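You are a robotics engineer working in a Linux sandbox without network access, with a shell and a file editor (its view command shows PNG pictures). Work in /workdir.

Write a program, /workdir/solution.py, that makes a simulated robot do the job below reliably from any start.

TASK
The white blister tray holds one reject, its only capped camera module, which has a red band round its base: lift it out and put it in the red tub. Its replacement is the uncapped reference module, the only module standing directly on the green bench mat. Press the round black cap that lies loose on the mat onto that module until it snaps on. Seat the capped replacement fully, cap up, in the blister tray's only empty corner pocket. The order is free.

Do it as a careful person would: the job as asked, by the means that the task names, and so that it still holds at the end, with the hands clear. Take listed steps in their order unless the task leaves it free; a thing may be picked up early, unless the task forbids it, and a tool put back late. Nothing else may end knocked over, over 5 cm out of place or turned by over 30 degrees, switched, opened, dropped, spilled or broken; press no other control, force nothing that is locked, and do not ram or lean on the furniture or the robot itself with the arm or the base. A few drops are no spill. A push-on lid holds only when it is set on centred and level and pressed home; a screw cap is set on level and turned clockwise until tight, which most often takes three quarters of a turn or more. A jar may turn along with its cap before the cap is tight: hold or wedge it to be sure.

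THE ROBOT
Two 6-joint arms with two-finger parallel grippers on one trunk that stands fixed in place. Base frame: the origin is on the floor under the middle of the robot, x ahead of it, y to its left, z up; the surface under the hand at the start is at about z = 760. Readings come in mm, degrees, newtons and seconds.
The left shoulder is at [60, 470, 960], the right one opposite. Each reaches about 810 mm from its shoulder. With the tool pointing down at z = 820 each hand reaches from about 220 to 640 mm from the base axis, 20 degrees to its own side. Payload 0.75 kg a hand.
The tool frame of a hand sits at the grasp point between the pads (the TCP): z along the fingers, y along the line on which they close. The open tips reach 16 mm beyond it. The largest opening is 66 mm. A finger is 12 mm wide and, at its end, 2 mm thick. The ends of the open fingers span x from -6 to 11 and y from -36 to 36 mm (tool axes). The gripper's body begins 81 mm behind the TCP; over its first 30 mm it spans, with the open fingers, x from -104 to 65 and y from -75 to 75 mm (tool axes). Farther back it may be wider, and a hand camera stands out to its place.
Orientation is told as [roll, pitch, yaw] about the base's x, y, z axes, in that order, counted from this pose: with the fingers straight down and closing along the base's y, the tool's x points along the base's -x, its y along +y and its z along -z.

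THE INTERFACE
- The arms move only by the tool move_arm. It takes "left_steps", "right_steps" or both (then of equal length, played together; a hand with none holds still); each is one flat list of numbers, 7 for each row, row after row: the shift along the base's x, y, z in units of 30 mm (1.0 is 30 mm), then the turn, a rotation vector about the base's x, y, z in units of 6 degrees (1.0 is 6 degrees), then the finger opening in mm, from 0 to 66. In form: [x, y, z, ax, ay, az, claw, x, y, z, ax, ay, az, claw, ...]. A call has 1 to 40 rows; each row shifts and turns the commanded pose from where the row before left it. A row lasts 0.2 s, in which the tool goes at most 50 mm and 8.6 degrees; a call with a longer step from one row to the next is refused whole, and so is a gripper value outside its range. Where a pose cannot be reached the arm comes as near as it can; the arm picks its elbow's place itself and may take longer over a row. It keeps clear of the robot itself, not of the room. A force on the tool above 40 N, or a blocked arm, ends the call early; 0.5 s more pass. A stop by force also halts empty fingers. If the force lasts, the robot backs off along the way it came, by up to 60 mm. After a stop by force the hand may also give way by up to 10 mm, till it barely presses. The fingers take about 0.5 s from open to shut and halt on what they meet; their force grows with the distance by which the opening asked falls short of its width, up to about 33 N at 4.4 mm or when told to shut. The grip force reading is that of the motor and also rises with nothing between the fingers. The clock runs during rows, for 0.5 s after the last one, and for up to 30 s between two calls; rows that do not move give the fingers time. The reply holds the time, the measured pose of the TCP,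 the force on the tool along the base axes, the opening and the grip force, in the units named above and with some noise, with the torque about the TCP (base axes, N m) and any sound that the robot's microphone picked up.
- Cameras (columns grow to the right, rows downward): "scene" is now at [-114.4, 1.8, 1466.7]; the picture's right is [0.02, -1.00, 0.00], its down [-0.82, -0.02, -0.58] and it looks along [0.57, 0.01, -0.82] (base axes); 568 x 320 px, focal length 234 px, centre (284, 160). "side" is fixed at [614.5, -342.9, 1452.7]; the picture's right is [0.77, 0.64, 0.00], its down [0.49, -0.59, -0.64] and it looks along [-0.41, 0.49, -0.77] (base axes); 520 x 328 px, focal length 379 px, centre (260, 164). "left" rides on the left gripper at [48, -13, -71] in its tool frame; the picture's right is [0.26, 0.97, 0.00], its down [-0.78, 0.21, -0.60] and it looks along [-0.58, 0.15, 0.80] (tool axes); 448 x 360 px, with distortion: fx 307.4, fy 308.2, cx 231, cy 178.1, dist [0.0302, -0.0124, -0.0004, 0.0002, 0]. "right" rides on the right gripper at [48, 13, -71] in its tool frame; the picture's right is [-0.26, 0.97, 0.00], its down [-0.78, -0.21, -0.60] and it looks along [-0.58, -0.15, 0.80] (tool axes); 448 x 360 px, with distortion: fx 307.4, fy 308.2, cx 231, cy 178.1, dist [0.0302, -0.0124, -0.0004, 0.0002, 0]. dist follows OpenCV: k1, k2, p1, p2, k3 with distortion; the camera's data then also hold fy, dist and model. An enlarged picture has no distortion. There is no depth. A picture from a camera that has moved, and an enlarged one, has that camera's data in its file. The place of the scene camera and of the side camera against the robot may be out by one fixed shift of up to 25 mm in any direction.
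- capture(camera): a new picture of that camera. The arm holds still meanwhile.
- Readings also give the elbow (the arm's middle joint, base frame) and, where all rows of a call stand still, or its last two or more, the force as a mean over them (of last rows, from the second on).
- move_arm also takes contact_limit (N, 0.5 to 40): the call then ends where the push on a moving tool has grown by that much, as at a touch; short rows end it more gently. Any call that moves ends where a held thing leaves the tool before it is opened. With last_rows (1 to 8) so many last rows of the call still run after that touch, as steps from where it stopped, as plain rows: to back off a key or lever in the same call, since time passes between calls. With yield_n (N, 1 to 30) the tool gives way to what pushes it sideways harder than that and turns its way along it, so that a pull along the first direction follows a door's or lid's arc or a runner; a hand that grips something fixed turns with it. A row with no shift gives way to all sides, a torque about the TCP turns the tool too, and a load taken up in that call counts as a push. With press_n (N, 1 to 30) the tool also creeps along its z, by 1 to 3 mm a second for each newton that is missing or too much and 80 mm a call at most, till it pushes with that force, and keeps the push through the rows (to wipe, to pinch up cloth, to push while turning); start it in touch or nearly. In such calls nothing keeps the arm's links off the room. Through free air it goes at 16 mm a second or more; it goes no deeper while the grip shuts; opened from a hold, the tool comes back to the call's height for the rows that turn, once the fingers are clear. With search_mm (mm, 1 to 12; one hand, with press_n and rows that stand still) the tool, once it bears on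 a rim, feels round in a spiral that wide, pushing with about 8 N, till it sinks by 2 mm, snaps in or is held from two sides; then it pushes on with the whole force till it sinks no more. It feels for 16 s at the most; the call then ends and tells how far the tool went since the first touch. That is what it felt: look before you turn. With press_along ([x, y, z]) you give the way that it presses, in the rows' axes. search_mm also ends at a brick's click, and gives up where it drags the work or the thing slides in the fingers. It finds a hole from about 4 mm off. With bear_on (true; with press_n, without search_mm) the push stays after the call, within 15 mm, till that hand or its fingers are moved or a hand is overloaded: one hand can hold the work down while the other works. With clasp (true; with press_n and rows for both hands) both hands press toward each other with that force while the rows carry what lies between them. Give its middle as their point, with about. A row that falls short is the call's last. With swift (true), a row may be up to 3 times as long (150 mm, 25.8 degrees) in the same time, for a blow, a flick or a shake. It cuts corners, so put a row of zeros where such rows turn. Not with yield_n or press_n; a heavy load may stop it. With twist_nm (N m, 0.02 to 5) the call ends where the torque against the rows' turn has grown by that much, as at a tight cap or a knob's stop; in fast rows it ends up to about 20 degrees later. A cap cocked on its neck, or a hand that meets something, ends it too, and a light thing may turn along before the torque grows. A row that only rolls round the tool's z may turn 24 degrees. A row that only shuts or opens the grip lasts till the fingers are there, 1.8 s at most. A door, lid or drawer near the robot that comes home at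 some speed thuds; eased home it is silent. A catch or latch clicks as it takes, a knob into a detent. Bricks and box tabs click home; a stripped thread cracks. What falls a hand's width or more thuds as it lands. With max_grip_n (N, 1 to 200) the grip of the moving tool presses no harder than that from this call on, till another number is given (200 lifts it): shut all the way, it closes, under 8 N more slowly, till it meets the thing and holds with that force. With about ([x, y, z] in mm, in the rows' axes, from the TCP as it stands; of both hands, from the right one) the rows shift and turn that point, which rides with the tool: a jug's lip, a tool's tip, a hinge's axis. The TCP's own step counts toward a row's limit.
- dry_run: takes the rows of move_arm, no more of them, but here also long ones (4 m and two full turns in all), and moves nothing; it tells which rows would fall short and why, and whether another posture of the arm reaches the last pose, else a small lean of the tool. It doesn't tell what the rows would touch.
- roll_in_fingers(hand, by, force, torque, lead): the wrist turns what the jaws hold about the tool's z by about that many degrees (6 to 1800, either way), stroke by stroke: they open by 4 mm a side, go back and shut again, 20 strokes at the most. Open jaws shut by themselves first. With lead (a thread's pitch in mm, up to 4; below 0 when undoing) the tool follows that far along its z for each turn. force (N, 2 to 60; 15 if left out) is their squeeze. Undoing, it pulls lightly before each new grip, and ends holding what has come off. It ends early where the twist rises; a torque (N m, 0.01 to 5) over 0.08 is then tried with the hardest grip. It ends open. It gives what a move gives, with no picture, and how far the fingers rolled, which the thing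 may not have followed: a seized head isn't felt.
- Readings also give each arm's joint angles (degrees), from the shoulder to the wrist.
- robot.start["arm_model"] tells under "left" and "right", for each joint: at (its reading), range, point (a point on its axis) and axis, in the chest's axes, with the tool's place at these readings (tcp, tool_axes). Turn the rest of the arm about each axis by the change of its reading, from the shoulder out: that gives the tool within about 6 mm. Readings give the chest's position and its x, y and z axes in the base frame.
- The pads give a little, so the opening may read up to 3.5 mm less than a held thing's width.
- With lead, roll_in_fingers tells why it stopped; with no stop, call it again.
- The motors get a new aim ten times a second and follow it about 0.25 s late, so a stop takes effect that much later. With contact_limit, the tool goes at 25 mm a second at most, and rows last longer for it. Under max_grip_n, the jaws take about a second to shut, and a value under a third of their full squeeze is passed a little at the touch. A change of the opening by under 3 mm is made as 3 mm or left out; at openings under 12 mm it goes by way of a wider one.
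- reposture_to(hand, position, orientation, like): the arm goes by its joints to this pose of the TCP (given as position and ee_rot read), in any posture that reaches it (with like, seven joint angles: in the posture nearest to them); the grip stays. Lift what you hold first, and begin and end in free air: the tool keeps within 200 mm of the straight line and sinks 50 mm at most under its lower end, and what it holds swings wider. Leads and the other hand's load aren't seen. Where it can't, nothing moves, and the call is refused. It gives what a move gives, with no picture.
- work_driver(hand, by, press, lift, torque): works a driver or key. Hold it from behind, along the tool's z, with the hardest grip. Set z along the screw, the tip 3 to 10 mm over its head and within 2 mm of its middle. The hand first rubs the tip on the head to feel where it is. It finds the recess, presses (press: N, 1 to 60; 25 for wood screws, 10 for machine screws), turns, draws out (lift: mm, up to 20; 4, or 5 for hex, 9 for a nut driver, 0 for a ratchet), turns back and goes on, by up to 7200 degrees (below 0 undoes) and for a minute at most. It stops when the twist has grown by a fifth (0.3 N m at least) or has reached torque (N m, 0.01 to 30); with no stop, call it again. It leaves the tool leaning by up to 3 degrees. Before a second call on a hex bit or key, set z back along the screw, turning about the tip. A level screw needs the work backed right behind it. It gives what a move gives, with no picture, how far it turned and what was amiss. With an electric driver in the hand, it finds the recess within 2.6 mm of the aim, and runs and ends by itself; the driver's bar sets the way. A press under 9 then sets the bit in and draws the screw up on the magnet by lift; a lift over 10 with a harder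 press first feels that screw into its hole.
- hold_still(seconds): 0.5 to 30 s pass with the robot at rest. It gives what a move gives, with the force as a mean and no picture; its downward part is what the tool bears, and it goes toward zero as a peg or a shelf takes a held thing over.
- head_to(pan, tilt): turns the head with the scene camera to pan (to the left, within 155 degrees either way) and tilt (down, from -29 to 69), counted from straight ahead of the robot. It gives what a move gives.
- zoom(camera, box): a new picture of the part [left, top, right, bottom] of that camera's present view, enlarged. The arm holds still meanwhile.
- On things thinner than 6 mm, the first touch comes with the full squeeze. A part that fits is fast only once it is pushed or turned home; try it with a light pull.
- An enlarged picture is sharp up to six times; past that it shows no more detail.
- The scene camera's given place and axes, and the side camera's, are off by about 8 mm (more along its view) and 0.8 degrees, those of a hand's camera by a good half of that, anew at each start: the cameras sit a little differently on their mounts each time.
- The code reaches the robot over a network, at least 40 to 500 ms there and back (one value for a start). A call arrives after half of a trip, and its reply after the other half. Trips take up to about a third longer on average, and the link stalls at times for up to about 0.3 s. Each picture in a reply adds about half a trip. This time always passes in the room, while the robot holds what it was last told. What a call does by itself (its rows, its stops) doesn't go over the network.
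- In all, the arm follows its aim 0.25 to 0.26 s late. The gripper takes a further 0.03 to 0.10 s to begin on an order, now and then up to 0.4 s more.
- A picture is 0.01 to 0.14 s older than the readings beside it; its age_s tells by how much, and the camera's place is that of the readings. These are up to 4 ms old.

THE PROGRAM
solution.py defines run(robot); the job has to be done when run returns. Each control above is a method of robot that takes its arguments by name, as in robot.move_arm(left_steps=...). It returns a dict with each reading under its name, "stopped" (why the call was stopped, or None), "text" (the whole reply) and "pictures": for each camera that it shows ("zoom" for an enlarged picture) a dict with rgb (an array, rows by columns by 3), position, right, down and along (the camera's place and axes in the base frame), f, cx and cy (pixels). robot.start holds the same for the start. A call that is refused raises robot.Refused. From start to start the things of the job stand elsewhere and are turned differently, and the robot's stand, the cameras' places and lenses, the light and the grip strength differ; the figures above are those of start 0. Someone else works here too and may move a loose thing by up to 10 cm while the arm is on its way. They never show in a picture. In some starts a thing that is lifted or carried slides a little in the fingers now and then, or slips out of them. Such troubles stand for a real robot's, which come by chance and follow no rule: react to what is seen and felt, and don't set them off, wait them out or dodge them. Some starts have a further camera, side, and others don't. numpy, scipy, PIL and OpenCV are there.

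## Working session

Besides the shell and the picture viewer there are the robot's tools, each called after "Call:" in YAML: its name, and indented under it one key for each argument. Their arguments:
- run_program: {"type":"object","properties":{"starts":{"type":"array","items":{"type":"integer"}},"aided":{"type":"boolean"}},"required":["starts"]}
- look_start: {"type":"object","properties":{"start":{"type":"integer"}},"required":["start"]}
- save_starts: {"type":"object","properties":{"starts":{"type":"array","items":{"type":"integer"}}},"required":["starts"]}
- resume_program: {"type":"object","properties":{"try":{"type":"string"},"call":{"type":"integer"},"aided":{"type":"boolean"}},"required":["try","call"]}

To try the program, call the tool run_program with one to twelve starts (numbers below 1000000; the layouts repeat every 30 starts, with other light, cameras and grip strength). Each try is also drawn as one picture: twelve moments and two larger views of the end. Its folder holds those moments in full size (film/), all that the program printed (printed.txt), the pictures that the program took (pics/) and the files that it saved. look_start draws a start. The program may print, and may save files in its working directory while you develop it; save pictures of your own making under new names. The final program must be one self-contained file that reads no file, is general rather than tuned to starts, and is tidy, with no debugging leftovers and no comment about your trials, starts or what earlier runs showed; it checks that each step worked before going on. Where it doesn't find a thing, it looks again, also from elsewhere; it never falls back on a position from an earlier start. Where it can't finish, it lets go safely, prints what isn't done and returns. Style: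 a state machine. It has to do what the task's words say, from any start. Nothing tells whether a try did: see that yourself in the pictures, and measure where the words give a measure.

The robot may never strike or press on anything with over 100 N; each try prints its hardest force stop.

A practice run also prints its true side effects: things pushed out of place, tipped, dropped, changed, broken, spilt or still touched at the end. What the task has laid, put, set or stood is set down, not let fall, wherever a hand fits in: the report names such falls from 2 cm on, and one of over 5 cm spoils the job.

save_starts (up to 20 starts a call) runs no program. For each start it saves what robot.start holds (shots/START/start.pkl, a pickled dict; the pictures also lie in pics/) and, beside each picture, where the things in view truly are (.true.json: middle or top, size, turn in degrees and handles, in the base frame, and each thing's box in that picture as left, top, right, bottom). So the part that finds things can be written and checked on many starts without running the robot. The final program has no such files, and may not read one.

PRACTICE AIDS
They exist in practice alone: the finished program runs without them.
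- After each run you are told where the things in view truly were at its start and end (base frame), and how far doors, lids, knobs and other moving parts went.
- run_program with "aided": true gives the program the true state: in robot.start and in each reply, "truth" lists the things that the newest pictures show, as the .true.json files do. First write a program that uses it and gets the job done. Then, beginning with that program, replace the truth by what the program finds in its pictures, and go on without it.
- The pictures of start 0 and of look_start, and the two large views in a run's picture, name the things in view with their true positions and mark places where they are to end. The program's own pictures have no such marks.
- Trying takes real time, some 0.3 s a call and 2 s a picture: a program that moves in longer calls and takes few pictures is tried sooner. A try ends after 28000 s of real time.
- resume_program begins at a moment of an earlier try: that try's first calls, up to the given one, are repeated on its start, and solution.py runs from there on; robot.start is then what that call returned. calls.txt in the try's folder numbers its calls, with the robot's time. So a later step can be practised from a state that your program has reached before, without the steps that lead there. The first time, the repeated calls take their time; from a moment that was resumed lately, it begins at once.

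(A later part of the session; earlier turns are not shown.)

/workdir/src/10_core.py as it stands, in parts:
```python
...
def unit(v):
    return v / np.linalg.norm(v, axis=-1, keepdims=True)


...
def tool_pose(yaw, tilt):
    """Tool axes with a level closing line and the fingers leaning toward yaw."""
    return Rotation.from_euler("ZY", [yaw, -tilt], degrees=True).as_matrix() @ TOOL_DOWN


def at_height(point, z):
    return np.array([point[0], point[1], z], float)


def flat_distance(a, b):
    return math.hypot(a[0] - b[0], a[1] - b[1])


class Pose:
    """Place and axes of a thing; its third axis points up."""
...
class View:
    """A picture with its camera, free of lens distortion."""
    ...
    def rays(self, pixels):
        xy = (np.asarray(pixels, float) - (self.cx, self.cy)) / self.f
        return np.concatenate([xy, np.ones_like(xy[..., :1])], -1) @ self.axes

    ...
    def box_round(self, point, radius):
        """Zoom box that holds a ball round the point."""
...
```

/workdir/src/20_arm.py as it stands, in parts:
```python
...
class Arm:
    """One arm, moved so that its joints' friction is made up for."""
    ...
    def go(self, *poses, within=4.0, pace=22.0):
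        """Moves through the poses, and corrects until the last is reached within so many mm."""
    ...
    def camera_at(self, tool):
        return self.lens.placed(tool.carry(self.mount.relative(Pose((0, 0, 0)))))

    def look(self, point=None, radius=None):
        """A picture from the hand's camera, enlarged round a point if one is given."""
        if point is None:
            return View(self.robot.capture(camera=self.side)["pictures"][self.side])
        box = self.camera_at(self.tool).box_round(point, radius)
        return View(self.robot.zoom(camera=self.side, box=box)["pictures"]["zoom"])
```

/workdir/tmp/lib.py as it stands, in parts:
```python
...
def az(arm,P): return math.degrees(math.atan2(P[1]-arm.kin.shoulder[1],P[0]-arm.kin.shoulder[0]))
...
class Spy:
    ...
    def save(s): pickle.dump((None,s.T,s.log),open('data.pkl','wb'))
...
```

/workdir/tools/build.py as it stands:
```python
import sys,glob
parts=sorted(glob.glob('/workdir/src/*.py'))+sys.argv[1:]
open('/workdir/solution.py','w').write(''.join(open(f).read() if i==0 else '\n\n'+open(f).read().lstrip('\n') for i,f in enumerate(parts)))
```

```bash
cd /workdir; for s in 1 6 8; do echo == $s; cat runs/014_start$s/printed.txt | tail -n +6; done
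```

```text
== 1
landed [-0.61  0.27  0.18] [-10.60   7.50   5.20]
[ 414.65  167.92  756.57] [ 5.43 -1.52 17.78] 1.0
grip 23.9 7.3 [  5.50   0.28  16.23] [-0.00 -0.09 -0.01] 1.0 5
grip 28.9 0.0 [  6.32   0.25  17.93] [ 0.00 -0.00 -0.00] 0.99 0
grip 23.4 29.1 [  5.32   0.24  15.81] [-0.01 -0.09 -0.01] 0.99 5
[  5.34   0.24  15.77] [-0.34 -0.09 -0.94] 0.9757281553398058 23.4
  cand [ 430.00   87.00  769.00] [ 428.40   93.86  770.09] [-0.04 -0.02  1.00] 0.14
  cand [ 481.00   60.00  769.00] [ 467.31   70.89  771.36] [-0.09 -0.01  1.00] 0.45
  cand [ 431.50   87.00  769.00] [ 439.65   81.34  759.46] [-0.07  0.01  1.00] 0.85
[ 439.61   81.44  758.37] [-0.05 -0.01  1.00] 0.7522123893805309
mod20  [-7.23 -2.62 40.80] [ 0.00  0.01  0.00] 0.76 0.96 mod [-0.21 -0.18 -0.81] tcp [-12.55   2.15  62.93] [-16.00  -1.00   4.00] 0 1 [-7.00  3.00 38.00] []
mod13  [-4.63 -1.45 33.28] [ 0.00  0.01  0.00] 0.76 0.97 mod [-0.51 -0.60 -1.05] tcp [-9.65  3.34 55.53] [-15.00  -1.00   4.00] 0 1 [-4.00  2.00 30.00] []
mod7   [-1.75 -0.30 27.10] [ 0.00  0.01  0.00] 0.76 0.97 mod [-0.55 -0.63 -1.19] tcp [-6.89  4.38 48.93] [-16.00  -1.00   4.00] 0 1 [-1.00  1.00 24.00] []
mod2   [  0.31   1.39  21.10] [ 0.00  0.01  0.00] 0.74 0.98 mod [-0.81 -1.06 -1.63] tcp [-4.69  6.14 43.03] [-15.00  -1.00   5.00] 0 1 [  1.00   1.00  18.00] []
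down   [  2.64   1.67  19.24] [-0.01  0.01  0.00] 0.72 0.97 mod [-0.69 -1.15 -1.67] tcp [-2.42  6.41 41.03] [-2.00 -1.00  6.00] 0 1 [  3.00   0.00  16.00] []
F2     [  2.87   1.76  18.99] [ 0.00  0.01  0.00] 0.71 0.97 mod [-0.65 -1.11 -1.79] tcp [-2.14  6.69 40.73] [ 4.00 -0.00 10.00] 1 1 [  4.00   0.00  16.00] []
F4     [  1.69   2.11  17.11] [ 0.06  0.03 -0.00] 0.58 0.97 mod [-1.26 -1.06 -0.65] tcp [-3.27  7.12 39.63] [-11.00   0.00  12.00] 5 4 [  3.00   0.00  14.00] []
F8     [  0.67   2.27  14.42] [ 0.27  0.06 -0.03] 0.55 0.95 mod [-2.57 -0.84 -0.39] tcp [-4.82  7.56 36.73] [ 3.00 -2.00 15.00] 9 16 [  3.00   0.00  11.00] []
F12    [  1.10   2.11  14.49] [ 0.34  0.07 -0.05] 0.52 0.93 mod [-4.31 -1.03 -1.48] tcp [-5.46  7.49 35.43] [13.00 -0.00 22.00] 5 21 [  4.00   0.00  11.00] []
F16    [  1.69   1.74  14.85] [ 0.40  0.06 -0.07] 0.72 0.91 mod [-6.42 -0.90 -2.80] tcp [-7.15  7.21 33.93] [16.00 -0.00 28.00] 1 24 [ 5.00 -1.00 11.00] []
F20    [-4.40  1.99 13.41] [ 0.37  0.01 -0.06] 0.55 0.21 mod [-10.01  -0.50  -2.54] tcp [-12.53   7.52  28.63] [14.00 -1.00 30.00] 1 24 [ 4.00 -1.00 11.00] []
Traceback (most recent call last):
  File "solution.py", line 689, in run
    try: work(robot)
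         ~~~~^^^^^^^
  File "solution.py", line 707, in work
    L.play([c0+(c-c0)*k/3 for k in (1,2,3)]+[c]);rel=show(f'F{f}')
    ~~~~~~^^^^^^^^^^^^^^^^^^^^^^^^^^^^^^^^^^^^^^
  File "solution.py", line 245, in play
    raise Setback(f"the {self.side} arm was stopped: {self.reply['stopped']}")
<run_path>.Setback: the left arm was stopped: stopped in row 2 (left hand): the force on the tool passed its limit at 40 N (the readings are from after the stop); the commanded pose is now the measured one
== 6
landed [-0.28  0.15 -0.69] [-12.00   8.00   5.20]
[ 468.92  137.91  765.01] [ 3.80 -0.39 17.93] 0.9656862745098039
grip 24.0 8.2 [ 3.61 -0.65 16.36] [-0.01  0.10 -0.01] 0.96 6
grip 29.1 0.1 [ 4.31 -0.45 18.15] [-0.00 -0.00  0.00] 0.96 0
grip 23.0 33.2 [ 3.42 -0.47 16.65] [-0.01  0.04 -0.00] 0.96 2
[ 3.40 -0.46 16.69] [-0.33  0.04 -0.94] 0.9705882352941176 23.0
  cand [ 472.50  187.50  769.00] [ 475.52  187.33  765.64] [ 0.03  0.00  1.00] 0.82
[ 476.90  186.95  765.74] [ 0.03 -0.01  1.00] 0.8363636363636363
mod20  [-9.84 -2.95 38.31] [ 0.02  0.00 -0.00] 0.84 0.95 mod [ 0.86  0.05  0.43] tcp [-6.83 -2.25 50.46] [-14.00  -1.00   4.00] 0 1 [-10.00   4.00  35.00] []
mod13  [-6.58 -1.80 33.71] [ 0.02  0.00 -0.00] 0.83 0.94 mod [ 1.43 -0.18  0.25] tcp [-3.45 -0.99 45.86] [-14.00  -1.00   4.00] 0 1 [-7.00  3.00 31.00] []
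mod7   [-2.57 -1.45 25.69] [ 0.02  0.00 -0.00] 0.83 0.94 mod [ 1.79 -0.16  0.39] tcp [ 0.74 -0.89 37.56] [-14.00  -0.00   4.00] 0 1 [-3.00  1.00 23.00] []
mod2   [-0.09  0.51 22.00] [ 0.02  0.00 -0.00] 0.83 0.95 mod [ 1.90 -0.01  0.43] tcp [  3.40   1.08  33.96] [-14.00  -1.00   4.00] 0 1 [  0.00   1.00  19.00] []
down   [  2.50   0.55  19.29] [ 0.01  0.00 -0.00] 0.83 0.95 mod [ 2.11 -0.04  0.32] tcp [  6.11   1.38  31.26] [ 1.00 -0.00  6.00] 0 0 [ 2.00 -1.00 16.00] []
F2     [  2.51   0.92  18.83] [ 0.01 -0.01 -0.00] 0.68 0.96 mod [ 2.07 -0.08  0.24] tcp [  6.02   1.68  30.66] [ 3.00  0.00  9.00] 1 0 [ 2.00 -1.00 15.00] []
F4     [-1.40 -0.50 20.52] [ 0.09 -0.03 -0.01] 0.5 0.93 mod [ 4.32  1.45 -2.45] tcp [  5.44   1.64  29.56] [-5.00 -0.00 10.00] 4 6 [  3.00   0.00  14.00] []
F8     [-2.45 -0.67 18.30] [ 0.29 -0.03 -0.06] 0.5 0.89 mod [ 2.54  1.68 -2.64] tcp [  3.10   1.85  26.66] [  5.00   1.00  16.00] 7 17 [ 2.00 -1.00 11.00] []
F12    [  1.13   1.04  14.79] [ 0.39 -0.01 -0.09] 0.61 0.72 mod [-2.58  0.80 -0.31] tcp [  1.79   2.16  24.56] [ 16.00   1.00  22.00] 1 23 [ 3.00 -2.00 11.00] []
F16    [-0.08  0.56 13.32] [ 0.54 -0.02 -0.18] 0.67 0.43 mod [-4.88  0.75 -0.34] tcp [-1.29  2.21 22.36] [ 10.00   2.00  27.00] 1 23 [ 3.00 -1.00 10.00] []
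Traceback (most recent call last):
  File "solution.py", line 689, in run
    try: work(robot)
         ~~~~^^^^^^^
  File "solution.py", line 707, in work
    L.play([c0+(c-c0)*k/3 for k in (1,2,3)]+[c]);rel=show(f'F{f}')
    ~~~~~~^^^^^^^^^^^^^^^^^^^^^^^^^^^^^^^^^^^^^^
  File "solution.py", line 245, in play
    raise Setback(f"the {self.side} arm was stopped: {self.reply['stopped']}")
<run_path>.Setback: the left arm was stopped: stopped in row 3 (left hand): the force on the tool passed its limit at 40 N (the readings are from after the stop); the commanded pose is now the measured one
== 8
landed [ 0.45 -0.03 -0.46] [-11.30   4.90   5.90]
[ 468.98  237.08  768.30] [  5.00   0.28  17.56] 0.9803921568627451
grip 25.5 6.4 [ 5.68 -0.02 15.94] [ 0.00 -0.07 -0.00] 0.99 4
grip 29.5 0.2 [ 5.88 -0.23 17.36] [ 0.00 -0.00  0.00] 0.98 0
grip 25.0 21.5 [  5.40   0.10  14.99] [ 0.00 -0.11 -0.01] 0.99 6
[  5.41   0.08  14.99] [-0.33 -0.10 -0.94] 0.9902439024390244 25.0
  cand [ 519.00  184.00  769.00] [ 519.15  184.65  771.32] [-0.04  0.01  1.00] 0.83
[ 521.06  185.64  770.27] [-0.04  0.01  1.00] 0.7857142857142857
mod20  [-8.06 -3.80 40.64] [ 0.01  0.00  0.00] 0.81 0.99 mod [-0.44  0.25 -0.39] tcp [-7.26 -8.08 51.53] [-15.00  -2.00   5.00] 0 0 [-9.00  1.00 38.00] []
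mod13  [-5.25 -3.28 34.55] [ 0.01  0.00  0.00] 0.78 0.98 mod [-0.37  0.39 -0.67] tcp [-4.14 -7.40 45.53] [-15.00  -1.00   4.00] 0 0 [-6.00  0.00 32.00] []
mod7   [-3.13 -1.97 27.91] [ 0.01  0.00  0.00] 0.81 0.99 mod [-0.54  0.52 -0.91] tcp [-2.03 -6.06 38.73] [-12.00  -1.00   4.00] 0 0 [-4.00  0.00 25.00] []
mod2   [-1.08  0.37 20.85] [ 0.01  0.00  0.00] 0.79 0.98 mod [-0.74  0.61 -1.37] tcp [ 0.17 -3.37 31.53] [-14.00  -1.00   4.00] 0 0 [-1.00  1.00 18.00] []
down   [  0.76   0.73  17.90] [ 0.00  0.00  0.00] 0.78 0.99 mod [-0.33  0.75 -1.33] tcp [ 2.29 -2.98 28.53] [-1.00 -0.00  5.00] 0 0 [  1.00   0.00  15.00] []
F2     [-0.22 -0.01 12.44] [ 0.02  0.00  0.00] 0.72 0.99 mod [-1.95  1.48 -1.56] tcp [ 0.13 -2.93 22.73] [ 0.00 -2.00  4.00] 0 1 [ 0.00  0.00  9.00] []
F4     [-0.30  0.04 11.22] [ 0.01  0.03  0.00] 0.72 0.98 mod [-2.55  1.65 -1.85] tcp [-0.73 -2.88 21.13] [-1.00 -0.00 10.00] 1 2 [ 0.00  0.00  8.00] []
F8     [-0.23 -0.09 10.82] [-0.01  0.07 -0.00] 0.57 0.99 mod [-2.63  1.83 -1.90] tcp [-1.55 -2.33 19.53] [  2.00   1.00  16.00] 2 5 [ 0.00  1.00  7.00] ['heard: snap']
F12    [-1.00 -0.20 11.81] [-0.01  0.05 -0.00] 0.62 0.98 mod [-2.84  1.97 -3.25] tcp [-2.81 -2.77 17.63] [ 11.00   0.00  19.00] 1 4 [ 0.00  1.00  7.00] []
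F16    [-3.25 -1.48  1.32] [ 0.05  0.17 -0.01] 0.62 0.2 mod [-4.47  1.69 -2.69] tcp [-7.20 -2.95 10.73] [10.00 -0.00 22.00] 1 1 [ 0.00  0.00  7.00] []
free   [-5.26 -2.27  1.71] [ 0.15  0.23 -0.03] 0.6 0.2 mod [-4.74  1.58 -2.11] tcp [-7.09 -3.11 11.23] [-4.00  1.00  2.00] 1 1 [ 0.00  0.00  7.00] []
pulled [ 2.47  1.84  7.35] [ 0.15  0.34 -0.07] 0.12 0.22 mod [-10.14  -5.48  16.31] tcp [-5.11 -3.63 34.83] [  1.00   1.00 -10.00] 1 1 [ 0.00  0.00  7.00] []
```

```bash
cd /workdir; cat > tmp/expJ.py <<'E'
def run(robot):
    robot=Spy(robot)
    try: work(robot)
    finally: robot.save()
def look_pose(arm,P,R,dist):
    cam=arm.camera_at(Pose((0,0,0),R));return Pose(P-cam.position-unit(cam.rays((cam.cx,80)))*dist,R)
def work(robot):
    L=Arm(robot,'left');Rr=Arm(robot,'right')
    L.go(Pose([250,380,980],tool_pose(-25,0)),within=30);Rr.go(Pose([250,-380,980],tool_pose(25,0)),within=30)
    robot.head_to(pan=0,tilt=50);robot.tag='scene';v=View(robot.capture(camera='scene')['pictures']['scene'])
    def z(tag,P,r): robot.tag=tag;robot.zoom(camera='scene',box=v.box_round(P,r))
    z('all',[430,30,760],230)
    T=robot.T
    z('tray',T['fourth end pocket']+[118,-84,10],135)
    z('cap',T['round cap'],40);z('mod',T['reference module'],40)
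    def tilt_for(arm,P): return float(np.interp(flat_distance(P,arm.kin.shoulder),[440,560,660,700],[12,20,30,35]))
    for arm,names in ((Rr,['red-banded reject module','fourth end pocket','reject tub']),(L,['fourth end pocket','reference module','reject tub'])):
        for n in names:
            P=at_height(T[n],770)
            if flat_distance(P,arm.kin.shoulder)>670: continue
            R=tool_pose(az(arm,P),tilt_for(arm,P));arm.opening=24 if n in('reject tub',) else 66
            arm.go(look_pose(arm,P,R,260),within=15);robot.tag=f'{arm.side} {n} {arm.opening}';arm.look()
            if n=='reference module': robot.tag+=' z';arm.look(P,60)
        arm.go(Pose([250,380*(1 if arm is L else -1),980],tool_pose(-25*(1 if arm is L else -1),0)),within=30)
E
python3 tools/build.py tmp/lib.py tmp/expJ.py
```

```text
(no output)
```

Call:
run_program:
  starts: [0,2,4,9,11,13,14,18,19,35,38,47]
  aided: true

```text
start 0: the program ran to its end; ended at 44 s after 23 calls; force stops 0; side effects: none; picture: runs/015_start0/film.png
truly, at the start (base frame, mm): red-banded reject module middle [432.0, -153.0, 771.0], turned -90.0 degrees; reject tub middle [326.0, 44.0, 777.0], turned -179.0 degrees; reference module middle [406.0, 35.0, 770.0], turned -52.0 degrees; fourth end pocket top [432.0, -86.0, 761.0], turned 90.0 degrees; round cap middle [432.0, -153.0, 778.0], turned -90.0 degrees; camera module middle [432.0, -220.0, 771.0], turned 90.0 degrees; camera module middle [431.0, -254.0, 771.0], turned 89.0 degrees; camera module middle [466.0, -221.0, 771.0], turned 88.0 degrees; camera module middle [500.0, -120.0, 771.0], turned 90.0 degrees; camera module middle [500.0, -154.0, 771.0], turned 88.0 degrees; camera module middle [499.0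, -86.0, 771.0], turned 91.0 degrees; camera module middle [499.0, -187.0, 771.0], turned 98.0 degrees; camera module middle [466.0, -254.0, 771.0], turned 85.0 degrees; camera module middle [500.0, -221.0, 771.0], turned 93.0 degrees; round cap middle [470.0, 130.0, 766.0], turned -90.0 degrees; camera module middle [533.0, -154.0, 771.0], turned 95.0 degrees
truly, at the end (base frame, mm): red-banded reject module middle [432.0, -153.0, 771.0], turned -90.0 degrees; reject tub middle [326.0, 44.0, 777.0], turned -179.0 degrees; reference module middle [406.0, 35.0, 770.0], turned -52.0 degrees; fourth end pocket top [432.0, -86.0, 761.0], turned 90.0 degrees; camera module middle [431.0, -254.0, 771.0], turned 89.0 degrees; camera module middle [432.0, -220.0, 771.0], turned 90.0 degrees; camera module middle [466.0, -254.0, 771.0], turned 85.0 degrees; camera module middle [466.0, -221.0, 771.0], turned 88.0 degrees; camera module middle [500.0, -255.0, 771.0], turned 97.0 degrees; round cap middle [432.0, -153.0, 778.0], turned -90.0 degrees; camera module middle [500.0, -221.0, 771.0], turned 93.0 degrees; camera module middle [533.0, -254.0, 771.0], turned 86.0 degrees; camera module middle [499.0, -187.0, 771.0], turned 98.0 degrees; camera module middle [534.0, -221.0, 771.0], turned 90.0 degrees; round cap middle [470.0, 130.0, 766.0], turned -90.0 degrees; camera module middle [500.0, -154.0, 771.0], turned 88.0 degrees

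start 2: the program crashed; ended at 9 s after 6 calls; force stops 0; side effects: none; picture: runs/015_start2/film.png
truly, at the start (base frame, mm): red-banded reject module middle [482.0, -203.0, 771.0], turned -90.0 degrees; reject tub middle [369.0, -6.0, 777.0], turned 95.0 degrees; reference module middle [496.0, 7.0, 770.0], turned 145.0 degrees; fourth end pocket top [482.0, -136.0, 761.0], turned 90.0 degrees; round cap middle [482.0, -203.0, 778.0], turned -90.0 degrees; camera module middle [482.0, -270.0, 771.0], turned 90.0 degrees; camera module middle [481.0, -305.0, 771.0], turned 89.0 degrees; camera module middle [516.0, -271.0, 771.0], turned 88.0 degrees; camera module middle [516.0, -304.0, 771.0], turned 85.0 degrees; camera module middle [549.0, -237.0, 771.0], turned 98.0 degrees; camera module middle [550.0, -271.0, 771.0], turned 93.0 degrees; camera module middle [550.0, -305.0, 771.0], turned 97.0 degrees; camera module middle [550.0, -204.0, 771.0], turned 88.0 degrees; camera module middle [550.0, -170.0, 771.0], turned 90.0 degrees; camera module middle [583.0, -237.0, 771.0], turned 98.0 degrees; camera module middle [584.0, -271.0, 771.0], turned 90.0 degrees
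truly, at the end (base frame, mm): red-banded reject module middle [482.0, -203.0, 771.0], turned -90.0 degrees; reject tub middle [369.0, -6.0, 777.0], turned 95.0 degrees; reference module middle [496.0, 7.0, 770.0], turned 145.0 degrees; fourth end pocket top [482.0, -136.0, 761.0], turned 90.0 degrees; camera module middle [481.0, -305.0, 771.0], turned 89.0 degrees; camera module middle [482.0, -270.0, 771.0], turned 90.0 degrees; camera module middle [516.0, -304.0, 771.0], turned 85.0 degrees; round cap middle [482.0, -203.0, 778.0], turned -90.0 degrees; camera module middle [516.0, -271.0, 771.0], turned 88.0 degrees; camera module middle [550.0, -305.0, 771.0], turned 97.0 degrees; camera module middle [550.0, -271.0, 771.0], turned 93.0 degrees; camera module middle [549.0, -237.0, 771.0], turned 98.0 degrees; camera module middle [583.0, -304.0, 771.0], turned 86.0 degrees; camera module middle [550.0, -204.0, 771.0], turned 88.0 degrees; camera module middle [584.0, -271.0, 771.0], turned 90.0 degrees; camera module middle [583.0, -237.0, 771.0], turned 98.0 degrees
Traceback (most recent call last):
  File "solution.py", line 689, in run
    try: work(robot)
         ~~~~^^^^^^^
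  File "solution.py", line 701, in work
    z('cap',T['round cap'],40);z('mod',T['reference module'],40)
            ~^^^^^^^^^^^^^
KeyError: 'round cap'

start 4: the program ran to its end; ended at 34 s after 23 calls; force stops 0; side effects: none; picture: runs/015_start4/film.png
truly, at the start (base frame, mm): red-banded reject module middle [382.0, -103.0, 771.0], turned -90.0 degrees; reject tub middle [354.0, 84.0, 777.0], turned 145.0 degrees; reference module middle [488.0, 40.0, 770.0], turned -142.0 degrees; fourth end pocket top [382.0, -36.0, 761.0], turned 90.0 degrees; round cap middle [382.0, -103.0, 778.0], turned -90.0 degrees; camera module middle [382.0, -170.0, 771.0], turned 90.0 degrees; camera module middle [416.0, -171.0, 771.0], turned 88.0 degrees; camera module middle [381.0, -205.0, 771.0], turned 89.0 degrees; camera module middle [450.0, -104.0, 771.0], turned 88.0 degrees; camera module middle [449.0, -137.0, 771.0], turned 98.0 degrees; camera module middle [416.0, -204.0, 771.0], turned 85.0 degrees; camera module middle [450.0, -70.0, 771.0], turned 90.0 degrees; camera module middle [450.0, -171.0, 771.0], turned 93.0 degrees; camera module middle [449.0, -36.0, 771.0], turned 91.0 degrees; camera module middle [450.0, -205.0, 771.0], turned 97.0 degrees; camera module middle [483.0, -104.0, 771.0], turned 95.0 degrees
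truly, at the end (base frame, mm): reject tub middle [354.0, 84.0, 777.0], turned 145.0 degrees; reference module middle [488.0, 40.0, 770.0], turned -142.0 degrees; fourth end pocket top [382.0, -36.0, 761.0], turned 90.0 degrees; camera module middle [381.0, -205.0, 771.0], turned 89.0 degrees; camera module middle [416.0, -204.0, 771.0], turned 85.0 degrees; camera module middle [382.0, -170.0, 771.0], turned 90.0 degrees; round cap middle [420.0, 180.0, 766.0], turned -90.0 degrees; camera module middle [450.0, -205.0, 771.0], turned 97.0 degrees; camera module middle [416.0, -171.0, 771.0], turned 88.0 degrees; camera module middle [450.0, -171.0, 771.0], turned 93.0 degrees; camera module middle [483.0, -204.0, 771.0], turned 86.0 degrees; round cap middle [382.0, -103.0, 778.0], turned -90.0 degrees; camera module middle [484.0, -171.0, 771.0], turned 90.0 degrees; camera module middle [449.0, -137.0, 771.0], turned 98.0 degrees; camera module middle [517.0, -204.0, 771.0], turned 91.0 degrees; camera module middle [483.0, -137.0, 771.0], turned 98.0 degrees

start 9: the program crashed; ended at 9 s after 6 calls; force stops 0; side effects: none; picture: runs/015_start9/film.png
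truly, at the start (base frame, mm): red-banded reject module middle [382.0, -203.0, 771.0], turned -90.0 degrees; reject tub middle [316.0, 27.0, 777.0], turned -125.0 degrees; reference module middle [319.0, -100.0, 770.0], turned -128.0 degrees; fourth end pocket top [382.0, -136.0, 761.0], turned 90.0 degrees; round cap middle [382.0, -203.0, 778.0], turned -90.0 degrees; camera module middle [382.0, -270.0, 771.0], turned 90.0 degrees; camera module middle [416.0, -271.0, 771.0], turned 88.0 degrees; camera module middle [381.0, -304.0, 771.0], turned 89.0 degrees; camera module middle [416.0, -304.0, 771.0], turned 85.0 degrees; camera module middle [450.0, -271.0, 771.0], turned 93.0 degrees; camera module middle [449.0, -237.0, 771.0], turned 98.0 degrees; camera module middle [450.0, -305.0, 771.0], turned 97.0 degrees; camera module middle [450.0, -204.0, 771.0], turned 88.0 degrees; camera module middle [484.0, -271.0, 771.0], turned 90.0 degrees; camera module middle [483.0, -237.0, 771.0], turned 98.0 degrees; camera module middle [483.0, -304.0, 771.0], turned 86.0 degrees
truly, at the end (base frame, mm): red-banded reject module middle [382.0, -203.0, 771.0], turned -90.0 degrees; reject tub middle [316.0, 27.0, 777.0], turned -125.0 degrees; reference module middle [319.0, -100.0, 770.0], turned -128.0 degrees; fourth end pocket top [382.0, -136.0, 761.0], turned 90.0 degrees; camera module middle [381.0, -304.0, 771.0], turned 89.0 degrees; camera module middle [382.0, -270.0, 771.0], turned 90.0 degrees; camera module middle [416.0, -304.0, 771.0], turned 85.0 degrees; camera module middle [416.0, -271.0, 771.0], turned 88.0 degrees; round cap middle [382.0, -203.0, 778.0], turned -90.0 degrees; camera module middle [450.0, -305.0, 771.0], turned 97.0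 degrees; camera module middle [450.0, -271.0, 771.0], turned 93.0 degrees; camera module middle [449.0, -237.0, 771.0], turned 98.0 degrees; camera module middle [483.0, -304.0, 771.0], turned 86.0 degrees; camera module middle [484.0, -271.0, 771.0], turned 90.0 degrees; camera module middle [450.0, -204.0, 771.0], turned 88.0 degrees; camera module middle [483.0, -237.0, 771.0], turned 98.0 degrees
Traceback (most recent call last):
  File "solution.py", line 689, in run
    try: work(robot)
         ~~~~^^^^^^^
  File "solution.py", line 701, in work
    z('cap',T['round cap'],40);z('mod',T['reference module'],40)
            ~^^^^^^^^^^^^^
KeyError: 'round cap'

start 11: the program ran to its end; ended at 37 s after 23 calls; force stops 0; side effects: none; picture: runs/015_start11/film.png
truly, at the start (base frame, mm): red-banded reject module middle [382.0, -103.0, 771.0], turned -90.0 degrees; reject tub middle [368.0, 49.0, 777.0], turned 84.0 degrees; reference module middle [297.0, 163.0, 770.0], turned 65.0 degrees; fourth end pocket top [382.0, -36.0, 761.0], turned 90.0 degrees; round cap middle [382.0, -103.0, 778.0], turned -90.0 degrees; camera module middle [382.0, -170.0, 771.0], turned 90.0 degrees; camera module middle [416.0, -171.0, 771.0], turned 88.0 degrees; camera module middle [381.0, -205.0, 771.0], turned 89.0 degrees; camera module middle [450.0, -104.0, 771.0], turned 88.0 degrees; camera module middle [449.0, -137.0, 771.0], turned 98.0 degrees; camera module middle [416.0, -204.0, 771.0], turned 85.0 degrees; camera module middle [450.0, -70.0, 771.0], turned 90.0 degrees; camera module middle [450.0, -171.0, 771.0], turned 93.0 degrees; round cap middle [420.0, 180.0, 766.0], turned -90.0 degrees; camera module middle [449.0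, -36.0, 771.0], turned 91.0 degrees; camera module middle [450.0, -205.0, 771.0], turned 97.0 degrees
truly, at the end (base frame, mm): reject tub middle [368.0, 49.0, 777.0], turned 84.0 degrees; reference module middle [297.0, 163.0, 770.0], turned 65.0 degrees; fourth end pocket top [382.0, -36.0, 761.0], turned 90.0 degrees; camera module middle [381.0, -205.0, 771.0], turned 89.0 degrees; camera module middle [416.0, -204.0, 771.0], turned 85.0 degrees; camera module middle [382.0, -170.0, 771.0], turned 90.0 degrees; round cap middle [420.0, 180.0, 766.0], turned -90.0 degrees; camera module middle [450.0, -205.0, 771.0], turned 97.0 degrees; camera module middle [416.0, -171.0, 771.0], turned 88.0 degrees; camera module middle [450.0, -171.0, 771.0], turned 93.0 degrees; camera module middle [483.0, -204.0, 771.0], turned 86.0 degrees; round cap middle [382.0, -103.0, 778.0], turned -90.0 degrees; camera module middle [484.0, -171.0, 771.0], turned 90.0 degrees; camera module middle [449.0, -137.0, 771.0], turned 98.0 degrees; camera module middle [517.0, -204.0, 771.0], turned 91.0 degrees; camera module middle [483.0, -137.0, 771.0], turned 98.0 degrees

start 13: the program ran to its end; ended at 34 s after 21 calls; force stops 0; side effects: none; picture: runs/015_start13/film.png
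truly, at the start (base frame, mm): red-banded reject module middle [382.0, -3.0, 771.0], turned -90.0 degrees; reject tub middle [307.0, 215.0, 777.0], turned -131.0 degrees; reference module middle [474.0, 231.0, 770.0], turned 85.0 degrees; fourth end pocket top [382.0, 64.0, 761.0], turned 90.0 degrees; round cap middle [382.0, -3.0, 778.0], turned -90.0 degrees; camera module middle [382.0, -70.0, 771.0], turned 90.0 degrees; camera module middle [381.0, -104.0, 771.0], turned 89.0 degrees; camera module middle [416.0, -71.0, 771.0], turned 88.0 degrees; camera module middle [416.0, -104.0, 771.0], turned 85.0 degrees; camera module middle [450.0, -71.0, 771.0], turned 93.0 degrees; camera module middle [449.0, -37.0, 771.0], turned 98.0 degrees; camera module middle [450.0, -105.0, 771.0], turned 97.0 degrees; camera module middle [450.0, -4.0, 771.0], turned 88.0 degrees; camera module middle [450.0, 30.0, 771.0], turned 90.0 degrees; camera module middle [484.0, -71.0, 771.0], turned 90.0 degrees; camera module middle [483.0, -37.0, 771.0], turned 98.0 degrees
truly, at the end (base frame, mm): red-banded reject module middle [382.0, -3.0, 771.0], turned -90.0 degrees; reject tub middle [307.0, 215.0, 777.0], turned -131.0 degrees; reference module middle [474.0, 231.0, 770.0], turned 85.0 degrees; fourth end pocket top [382.0, 64.0, 761.0], turned 90.0 degrees; round cap middle [420.0, 280.0, 766.0], turned -90.0 degrees; camera module middle [381.0, -104.0, 771.0], turned 89.0 degrees; camera module middle [416.0, -104.0, 771.0], turned 85.0 degrees; camera module middle [382.0, -70.0, 771.0], turned 90.0 degrees; camera module middle [450.0, -105.0, 771.0], turned 97.0 degrees; camera module middle [416.0, -71.0, 771.0], turned 88.0 degrees; round cap middle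 [592.0, -466.0, 770.0], turned -90.0 degrees; camera module middle [483.0, -104.0, 771.0], turned 86.0 degrees; cap tub middle [600.0, -485.0, 785.0], turned -90.0 degrees; round cap middle [594.0, -500.0, 770.0], turned -90.0 degrees; camera module middle [449.0, 64.0, 771.0], turned 91.0 degrees; camera module middle [450.0, -71.0, 771.0], turned 93.0 degrees

start 14: the program ran to its end; ended at 32 s after 21 calls; force stops 0; side effects: none; picture: runs/015_start14/film.png
truly, at the start (base frame, mm): red-banded reject module middle [432.0, -203.0, 771.0], turned -90.0 degrees; reject tub middle [340.0, 25.0, 777.0], turned 97.0 degrees; reference module middle [399.0, 130.0, 770.0], turned 165.0 degrees; fourth end pocket top [432.0, -136.0, 761.0], turned 90.0 degrees; round cap middle [470.0, 80.0, 766.0], turned -90.0 degrees; round cap middle [432.0, -203.0, 778.0], turned -90.0 degrees; camera module middle [499.0, -136.0, 771.0], turned 91.0 degrees; camera module middle [500.0, -170.0, 771.0], turned 90.0 degrees; camera module middle [432.0, -270.0, 771.0], turned 90.0 degrees; camera module middle [500.0, -204.0, 771.0], turned 88.0 degrees; camera module middle [466.0, -271.0, 771.0], turned 88.0 degrees; camera module middle [499.0, -237.0, 771.0], turned 98.0 degrees; camera module middle [533.0, -136.0, 771.0], turned 89.0 degrees; camera module middle [431.0, -304.0, 771.0], turned 89.0 degrees; camera module middle [534.0, -169.0, 771.0], turned 90.0 degrees; camera module middle [533.0, -204.0, 771.0], turned 95.0 degrees
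truly, at the end (base frame, mm): red-banded reject module middle [432.0, -203.0, 771.0], turned -90.0 degrees; reject tub middle [340.0, 25.0, 777.0], turned 97.0 degrees; reference module middle [399.0, 130.0, 770.0], turned 165.0 degrees; fourth end pocket top [432.0, -136.0, 761.0], turned 90.0 degrees; camera module middle [431.0, -304.0, 771.0], turned 89.0 degrees; camera module middle [432.0, -270.0, 771.0], turned 90.0 degrees; camera module middle [466.0, -304.0, 771.0], turned 85.0 degrees; camera module middle [466.0, -271.0, 771.0], turned 88.0 degrees; round cap middle [432.0, -203.0, 778.0], turned -90.0 degrees; camera module middle [500.0, -305.0, 771.0], turned 97.0 degrees; camera module middle [500.0, -271.0, 771.0], turned 93.0 degrees; camera module middle [499.0, -237.0, 771.0], turned 98.0 degrees; camera module middle [533.0, -304.0, 771.0], turned 86.0 degrees; camera module middle [534.0, -271.0, 771.0], turned 90.0 degrees; camera module middle [500.0, -204.0, 771.0], turned 88.0 degrees; camera module middle [533.0, -237.0, 771.0], turned 98.0 degrees

start 18: the program ran to its end; ended at 36 s after 21 calls; force stops 0; side effects: none; picture: runs/015_start18/film.png
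truly, at the start (base frame, mm): red-banded reject module middle [482.0, -153.0, 771.0], turned -90.0 degrees; reject tub middle [381.0, -7.0, 777.0], turned -80.0 degrees; reference module middle [500.0, 189.0, 770.0], turned 164.0 degrees; fourth end pocket top [482.0, -86.0, 761.0], turned 90.0 degrees; round cap middle [520.0, 130.0, 766.0], turned -90.0 degrees; round cap middle [482.0, -153.0, 778.0], turned -90.0 degrees; camera module middle [482.0, -220.0, 771.0], turned 90.0 degrees; camera module middle [481.0, -254.0, 771.0], turned 89.0 degrees; camera module middle [516.0, -221.0, 771.0], turned 88.0 degrees; camera module middle [550.0, -120.0, 771.0], turned 90.0 degrees; camera module middle [550.0, -154.0, 771.0], turned 88.0 degrees; camera module middle [549.0, -86.0, 771.0], turned 91.0 degrees; camera module middle [516.0, -254.0, 771.0], turned 85.0 degrees; camera module middle [549.0, -187.0, 771.0], turned 98.0 degrees; camera module middle [550.0, -221.0, 771.0], turned 93.0 degrees; camera module middle [584.0, -119.0, 771.0], turned 90.0 degrees
truly, at the end (base frame, mm): red-banded reject module middle [482.0, -153.0, 771.0], turned -90.0 degrees; reject tub middle [381.0, -7.0, 777.0], turned -80.0 degrees; reference module middle [500.0, 189.0, 770.0], turned 164.0 degrees; fourth end pocket top [482.0, -86.0, 761.0], turned 90.0 degrees; camera module middle [481.0, -254.0, 771.0], turned 89.0 degrees; camera module middle [482.0, -220.0, 771.0], turned 90.0 degrees; camera module middle [516.0, -254.0, 771.0], turned 85.0 degrees; camera module middle [516.0, -221.0, 771.0], turned 88.0 degrees; round cap middle [482.0, -153.0, 778.0], turned -90.0 degrees; camera module middle [550.0, -255.0, 771.0], turned 97.0 degrees; camera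 module middle [550.0, -221.0, 771.0], turned 93.0 degrees; camera module middle [549.0, -187.0, 771.0], turned 98.0 degrees; camera module middle [583.0, -254.0, 771.0], turned 86.0 degrees; round cap middle [520.0, 130.0, 766.0], turned -90.0 degrees; camera module middle [584.0, -221.0, 771.0], turned 90.0 degrees; camera module middle [550.0, -154.0, 771.0], turned 88.0 degrees

start 19: the program ran to its end; ended at 41 s after 23 calls; force stops 0; side effects: none; picture: runs/015_start19/film.png
truly, at the start (base frame, mm): red-banded reject module middle [382.0, -103.0, 771.0], turned -90.0 degrees; reject tub middle [427.0, 72.0, 777.0], turned 34.0 degrees; reference module middle [483.0, 211.0, 770.0], turned 153.0 degrees; fourth end pocket top [382.0, -36.0, 761.0], turned 90.0 degrees; round cap middle [420.0, 180.0, 766.0], turned -90.0 degrees; round cap middle [382.0, -103.0, 778.0], turned -90.0 degrees; camera module middle [382.0, -170.0, 771.0], turned 90.0 degrees; camera module middle [381.0, -205.0, 771.0], turned 89.0 degrees; camera module middle [416.0, -171.0, 771.0], turned 88.0 degrees; camera module middle [416.0, -204.0, 771.0], turned 85.0 degrees; camera module middle [450.0, -104.0, 771.0], turned 88.0 degrees; camera module middle [450.0, -70.0, 771.0], turned 90.0 degrees; camera module middle [449.0, -137.0, 771.0], turned 98.0 degrees; camera module middle [449.0, -36.0, 771.0], turned 91.0 degrees; camera module middle [450.0, -171.0, 771.0], turned 93.0 degrees; round cap middle [614.0, 84.0, 785.0], turned -150.0 degrees
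truly, at the end (base frame, mm): red-banded reject module middle [382.0, -103.0, 771.0], turned -90.0 degrees; reject tub middle [427.0, 72.0, 777.0], turned 34.0 degrees; reference module middle [483.0, 211.0, 770.0], turned 153.0 degrees; fourth end pocket top [382.0, -36.0, 761.0], turned 90.0 degrees; camera module middle [381.0, -205.0, 771.0], turned 89.0 degrees; camera module middle [416.0, -204.0, 771.0], turned 85.0 degrees; camera module middle [382.0, -170.0, 771.0], turned 90.0 degrees; round cap middle [420.0, 180.0, 766.0], turned -90.0 degrees; camera module middle [450.0, -205.0, 771.0], turned 97.0 degrees; camera module middle [416.0, -171.0, 771.0], turned 88.0 degrees; camera module middle [450.0, -171.0, 771.0], turned 93.0 degrees; camera module middle [483.0, -204.0, 771.0], turned 86.0 degrees; round cap middle [382.0, -103.0, 778.0], turned -90.0 degrees; camera module middle [449.0, -137.0, 771.0], turned 98.0 degrees; camera module middle [484.0, -171.0, 771.0], turned 90.0 degrees; camera module middle [517.0, -204.0, 771.0], turned 91.0 degrees

start 35: the program ran to its end; ended at 35 s after 23 calls; force stops 0; side effects: none; picture: runs/015_start35/film.png
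truly, at the start (base frame, mm): red-banded reject module middle [432.0, -153.0, 771.0], turned -90.0 degrees; reject tub middle [335.0, 30.0, 777.0], turned -59.0 degrees; reference module middle [463.0, -7.0, 770.0], turned -32.0 degrees; fourth end pocket top [432.0, -86.0, 761.0], turned 90.0 degrees; round cap middle [432.0, -153.0, 778.0], turned -90.0 degrees; camera module middle [432.0, -220.0, 771.0], turned 90.0 degrees; camera module middle [431.0, -254.0, 771.0], turned 89.0 degrees; camera module middle [466.0, -221.0, 771.0], turned 88.0 degrees; camera module middle [500.0, -120.0, 771.0], turned 90.0 degrees; camera module middle [500.0, -154.0, 771.0], turned 88.0 degrees; camera module middle [499.0, -86.0, 771.0], turned 91.0 degrees; camera module middle [499.0, -187.0, 771.0], turned 98.0 degrees; camera module middle [466.0, -254.0, 771.0], turned 85.0 degrees; camera module middle [500.0, -221.0, 771.0], turned 93.0 degrees; camera module middle [533.0, -154.0, 771.0], turned 95.0 degrees; camera module middle [534.0, -119.0, 771.0], turned 90.0 degrees
truly, at the end (base frame, mm): red-banded reject module middle [432.0, -153.0, 771.0], turned -90.0 degrees; reject tub middle [335.0, 30.0, 777.0], turned -59.0 degrees; reference module middle [463.0, -7.0, 770.0], turned -32.0 degrees; fourth end pocket top [432.0, -86.0, 761.0], turned 90.0 degrees; camera module middle [431.0, -254.0, 771.0], turned 89.0 degrees; camera module middle [432.0, -220.0, 771.0], turned 90.0 degrees; camera module middle [466.0, -254.0, 771.0], turned 85.0 degrees; camera module middle [466.0, -221.0, 771.0], turned 88.0 degrees; camera module middle [500.0, -255.0, 771.0], turned 97.0 degrees; round cap middle [432.0, -153.0, 778.0], turned -90.0 degrees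; camera module middle [500.0, -221.0, 771.0], turned 93.0 degrees; camera module middle [533.0, -254.0, 771.0], turned 86.0 degrees; camera module middle [499.0, -187.0, 771.0], turned 98.0 degrees; camera module middle [534.0, -221.0, 771.0], turned 90.0 degrees; round cap middle [470.0, 130.0, 766.0], turned -90.0 degrees; camera module middle [500.0, -154.0, 771.0], turned 88.0 degrees

start 38: the program ran to its end; ended at 33 s after 21 calls; force stops 0; side effects: none; picture: runs/015_start38/film.png
truly, at the start (base frame, mm): red-banded reject module middle [432.0, -53.0, 771.0], turned -90.0 degrees; reject tub middle [372.0, 141.0, 777.0], turned 43.0 degrees; reference module middle [520.0, 179.0, 770.0], turned -123.0 degrees; fourth end pocket top [432.0, 14.0, 761.0], turned 90.0 degrees; round cap middle [432.0, -53.0, 778.0], turned -90.0 degrees; camera module middle [432.0, -120.0, 771.0], turned 90.0 degrees; camera module middle [431.0, -155.0, 771.0], turned 89.0 degrees; camera module middle [466.0, -121.0, 771.0], turned 88.0 degrees; camera module middle [500.0, -54.0, 771.0], turned 88.0 degrees; camera module middle [466.0, -154.0, 771.0], turned 85.0 degrees; camera module middle [499.0, -87.0, 771.0], turned 98.0 degrees; camera module middle [500.0, -20.0, 771.0], turned 90.0 degrees; round cap middle [470.0, 230.0, 766.0], turned -90.0 degrees; camera module middle [500.0, -121.0, 771.0], turned 93.0 degrees; camera module middle [499.0, 14.0, 771.0], turned 91.0 degrees; camera module middle [500.0, -155.0, 771.0], turned 97.0 degrees
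truly, at the end (base frame, mm): reject tub middle [372.0, 141.0, 777.0], turned 43.0 degrees; reference module middle [520.0, 179.0, 770.0], turned -123.0 degrees; fourth end pocket top [432.0, 14.0, 761.0], turned 90.0 degrees; round cap middle [470.0, 230.0, 766.0], turned -90.0 degrees; camera module middle [431.0, -155.0, 771.0], turned 89.0 degrees; camera module middle [466.0, -154.0, 771.0], turned 85.0 degrees; camera module middle [432.0, -120.0, 771.0], turned 90.0 degrees; camera module middle [500.0, -155.0, 771.0], turned 97.0 degrees; camera module middle [466.0, -121.0, 771.0], turned 88.0 degrees; camera module middle [500.0, -121.0, 771.0], turned 93.0 degrees; camera module middle [533.0, -154.0, 771.0], turned 86.0 degrees; round cap middle [432.0, -53.0, 778.0], turned -90.0 degrees; camera module middle [499.0, -87.0, 771.0], turned 98.0 degrees; camera module middle [534.0, -121.0, 771.0], turned 90.0 degrees; camera module middle [567.0, -154.0, 771.0], turned 91.0 degrees

start 47: the program ran to its end; ended at 37 s after 21 calls; force stops 0; side effects: none; picture: runs/015_start47/film.png
truly, at the start (base frame, mm): red-banded reject module middle [382.0, -203.0, 771.0], turned -90.0 degrees; reject tub middle [289.0, -5.0, 777.0], turned -111.0 degrees; reference module middle [432.0, -56.0, 770.0], turned 175.0 degrees; fourth end pocket top [382.0, -136.0, 761.0], turned 90.0 degrees; round cap middle [420.0, 80.0, 766.0], turned -90.0 degrees; round cap middle [382.0, -203.0, 778.0], turned -90.0 degrees; camera module middle [382.0, -270.0, 771.0], turned 90.0 degrees; camera module middle [416.0, -271.0, 771.0], turned 88.0 degrees; camera module middle [381.0, -305.0, 771.0], turned 89.0 degrees; camera module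 middle [449.0, -237.0, 771.0], turned 98.0 degrees; camera module middle [416.0, -304.0, 771.0], turned 85.0 degrees; camera module middle [450.0, -204.0, 771.0], turned 88.0 degrees; camera module middle [450.0, -271.0, 771.0], turned 93.0 degrees; camera module middle [450.0, -170.0, 771.0], turned 90.0 degrees; camera module middle [450.0, -305.0, 771.0], turned 97.0 degrees; camera module middle [483.0, -237.0, 771.0], turned 98.0 degrees
truly, at the end (base frame, mm): red-banded reject module middle [382.0, -203.0, 771.0], turned -90.0 degrees; reject tub middle [289.0, -5.0, 777.0], turned -111.0 degrees; reference module middle [432.0, -56.0, 770.0], turned 175.0 degrees; fourth end pocket top [382.0, -136.0, 761.0], turned 90.0 degrees; camera module middle [381.0, -305.0, 771.0], turned 89.0 degrees; camera module middle [382.0, -270.0, 771.0], turned 90.0 degrees; camera module middle [416.0, -304.0, 771.0], turned 85.0 degrees; camera module middle [416.0, -271.0, 771.0], turned 88.0 degrees; round cap middle [382.0, -203.0, 778.0], turned -90.0 degrees; camera module middle [450.0, -305.0, 771.0], turned 97.0 degrees; camera module middle [450.0, -271.0, 771.0], turned 93.0 degrees; camera module middle [483.0, -304.0, 771.0], turned 86.0 degrees; camera module middle [449.0, -237.0, 771.0], turned 98.0 degrees; camera module middle [484.0, -271.0, 771.0], turned 90.0 degrees; camera module middle [450.0, -204.0, 771.0], turned 88.0 degrees; camera module middle [483.0, -237.0, 771.0], turned 98.0 degrees
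```

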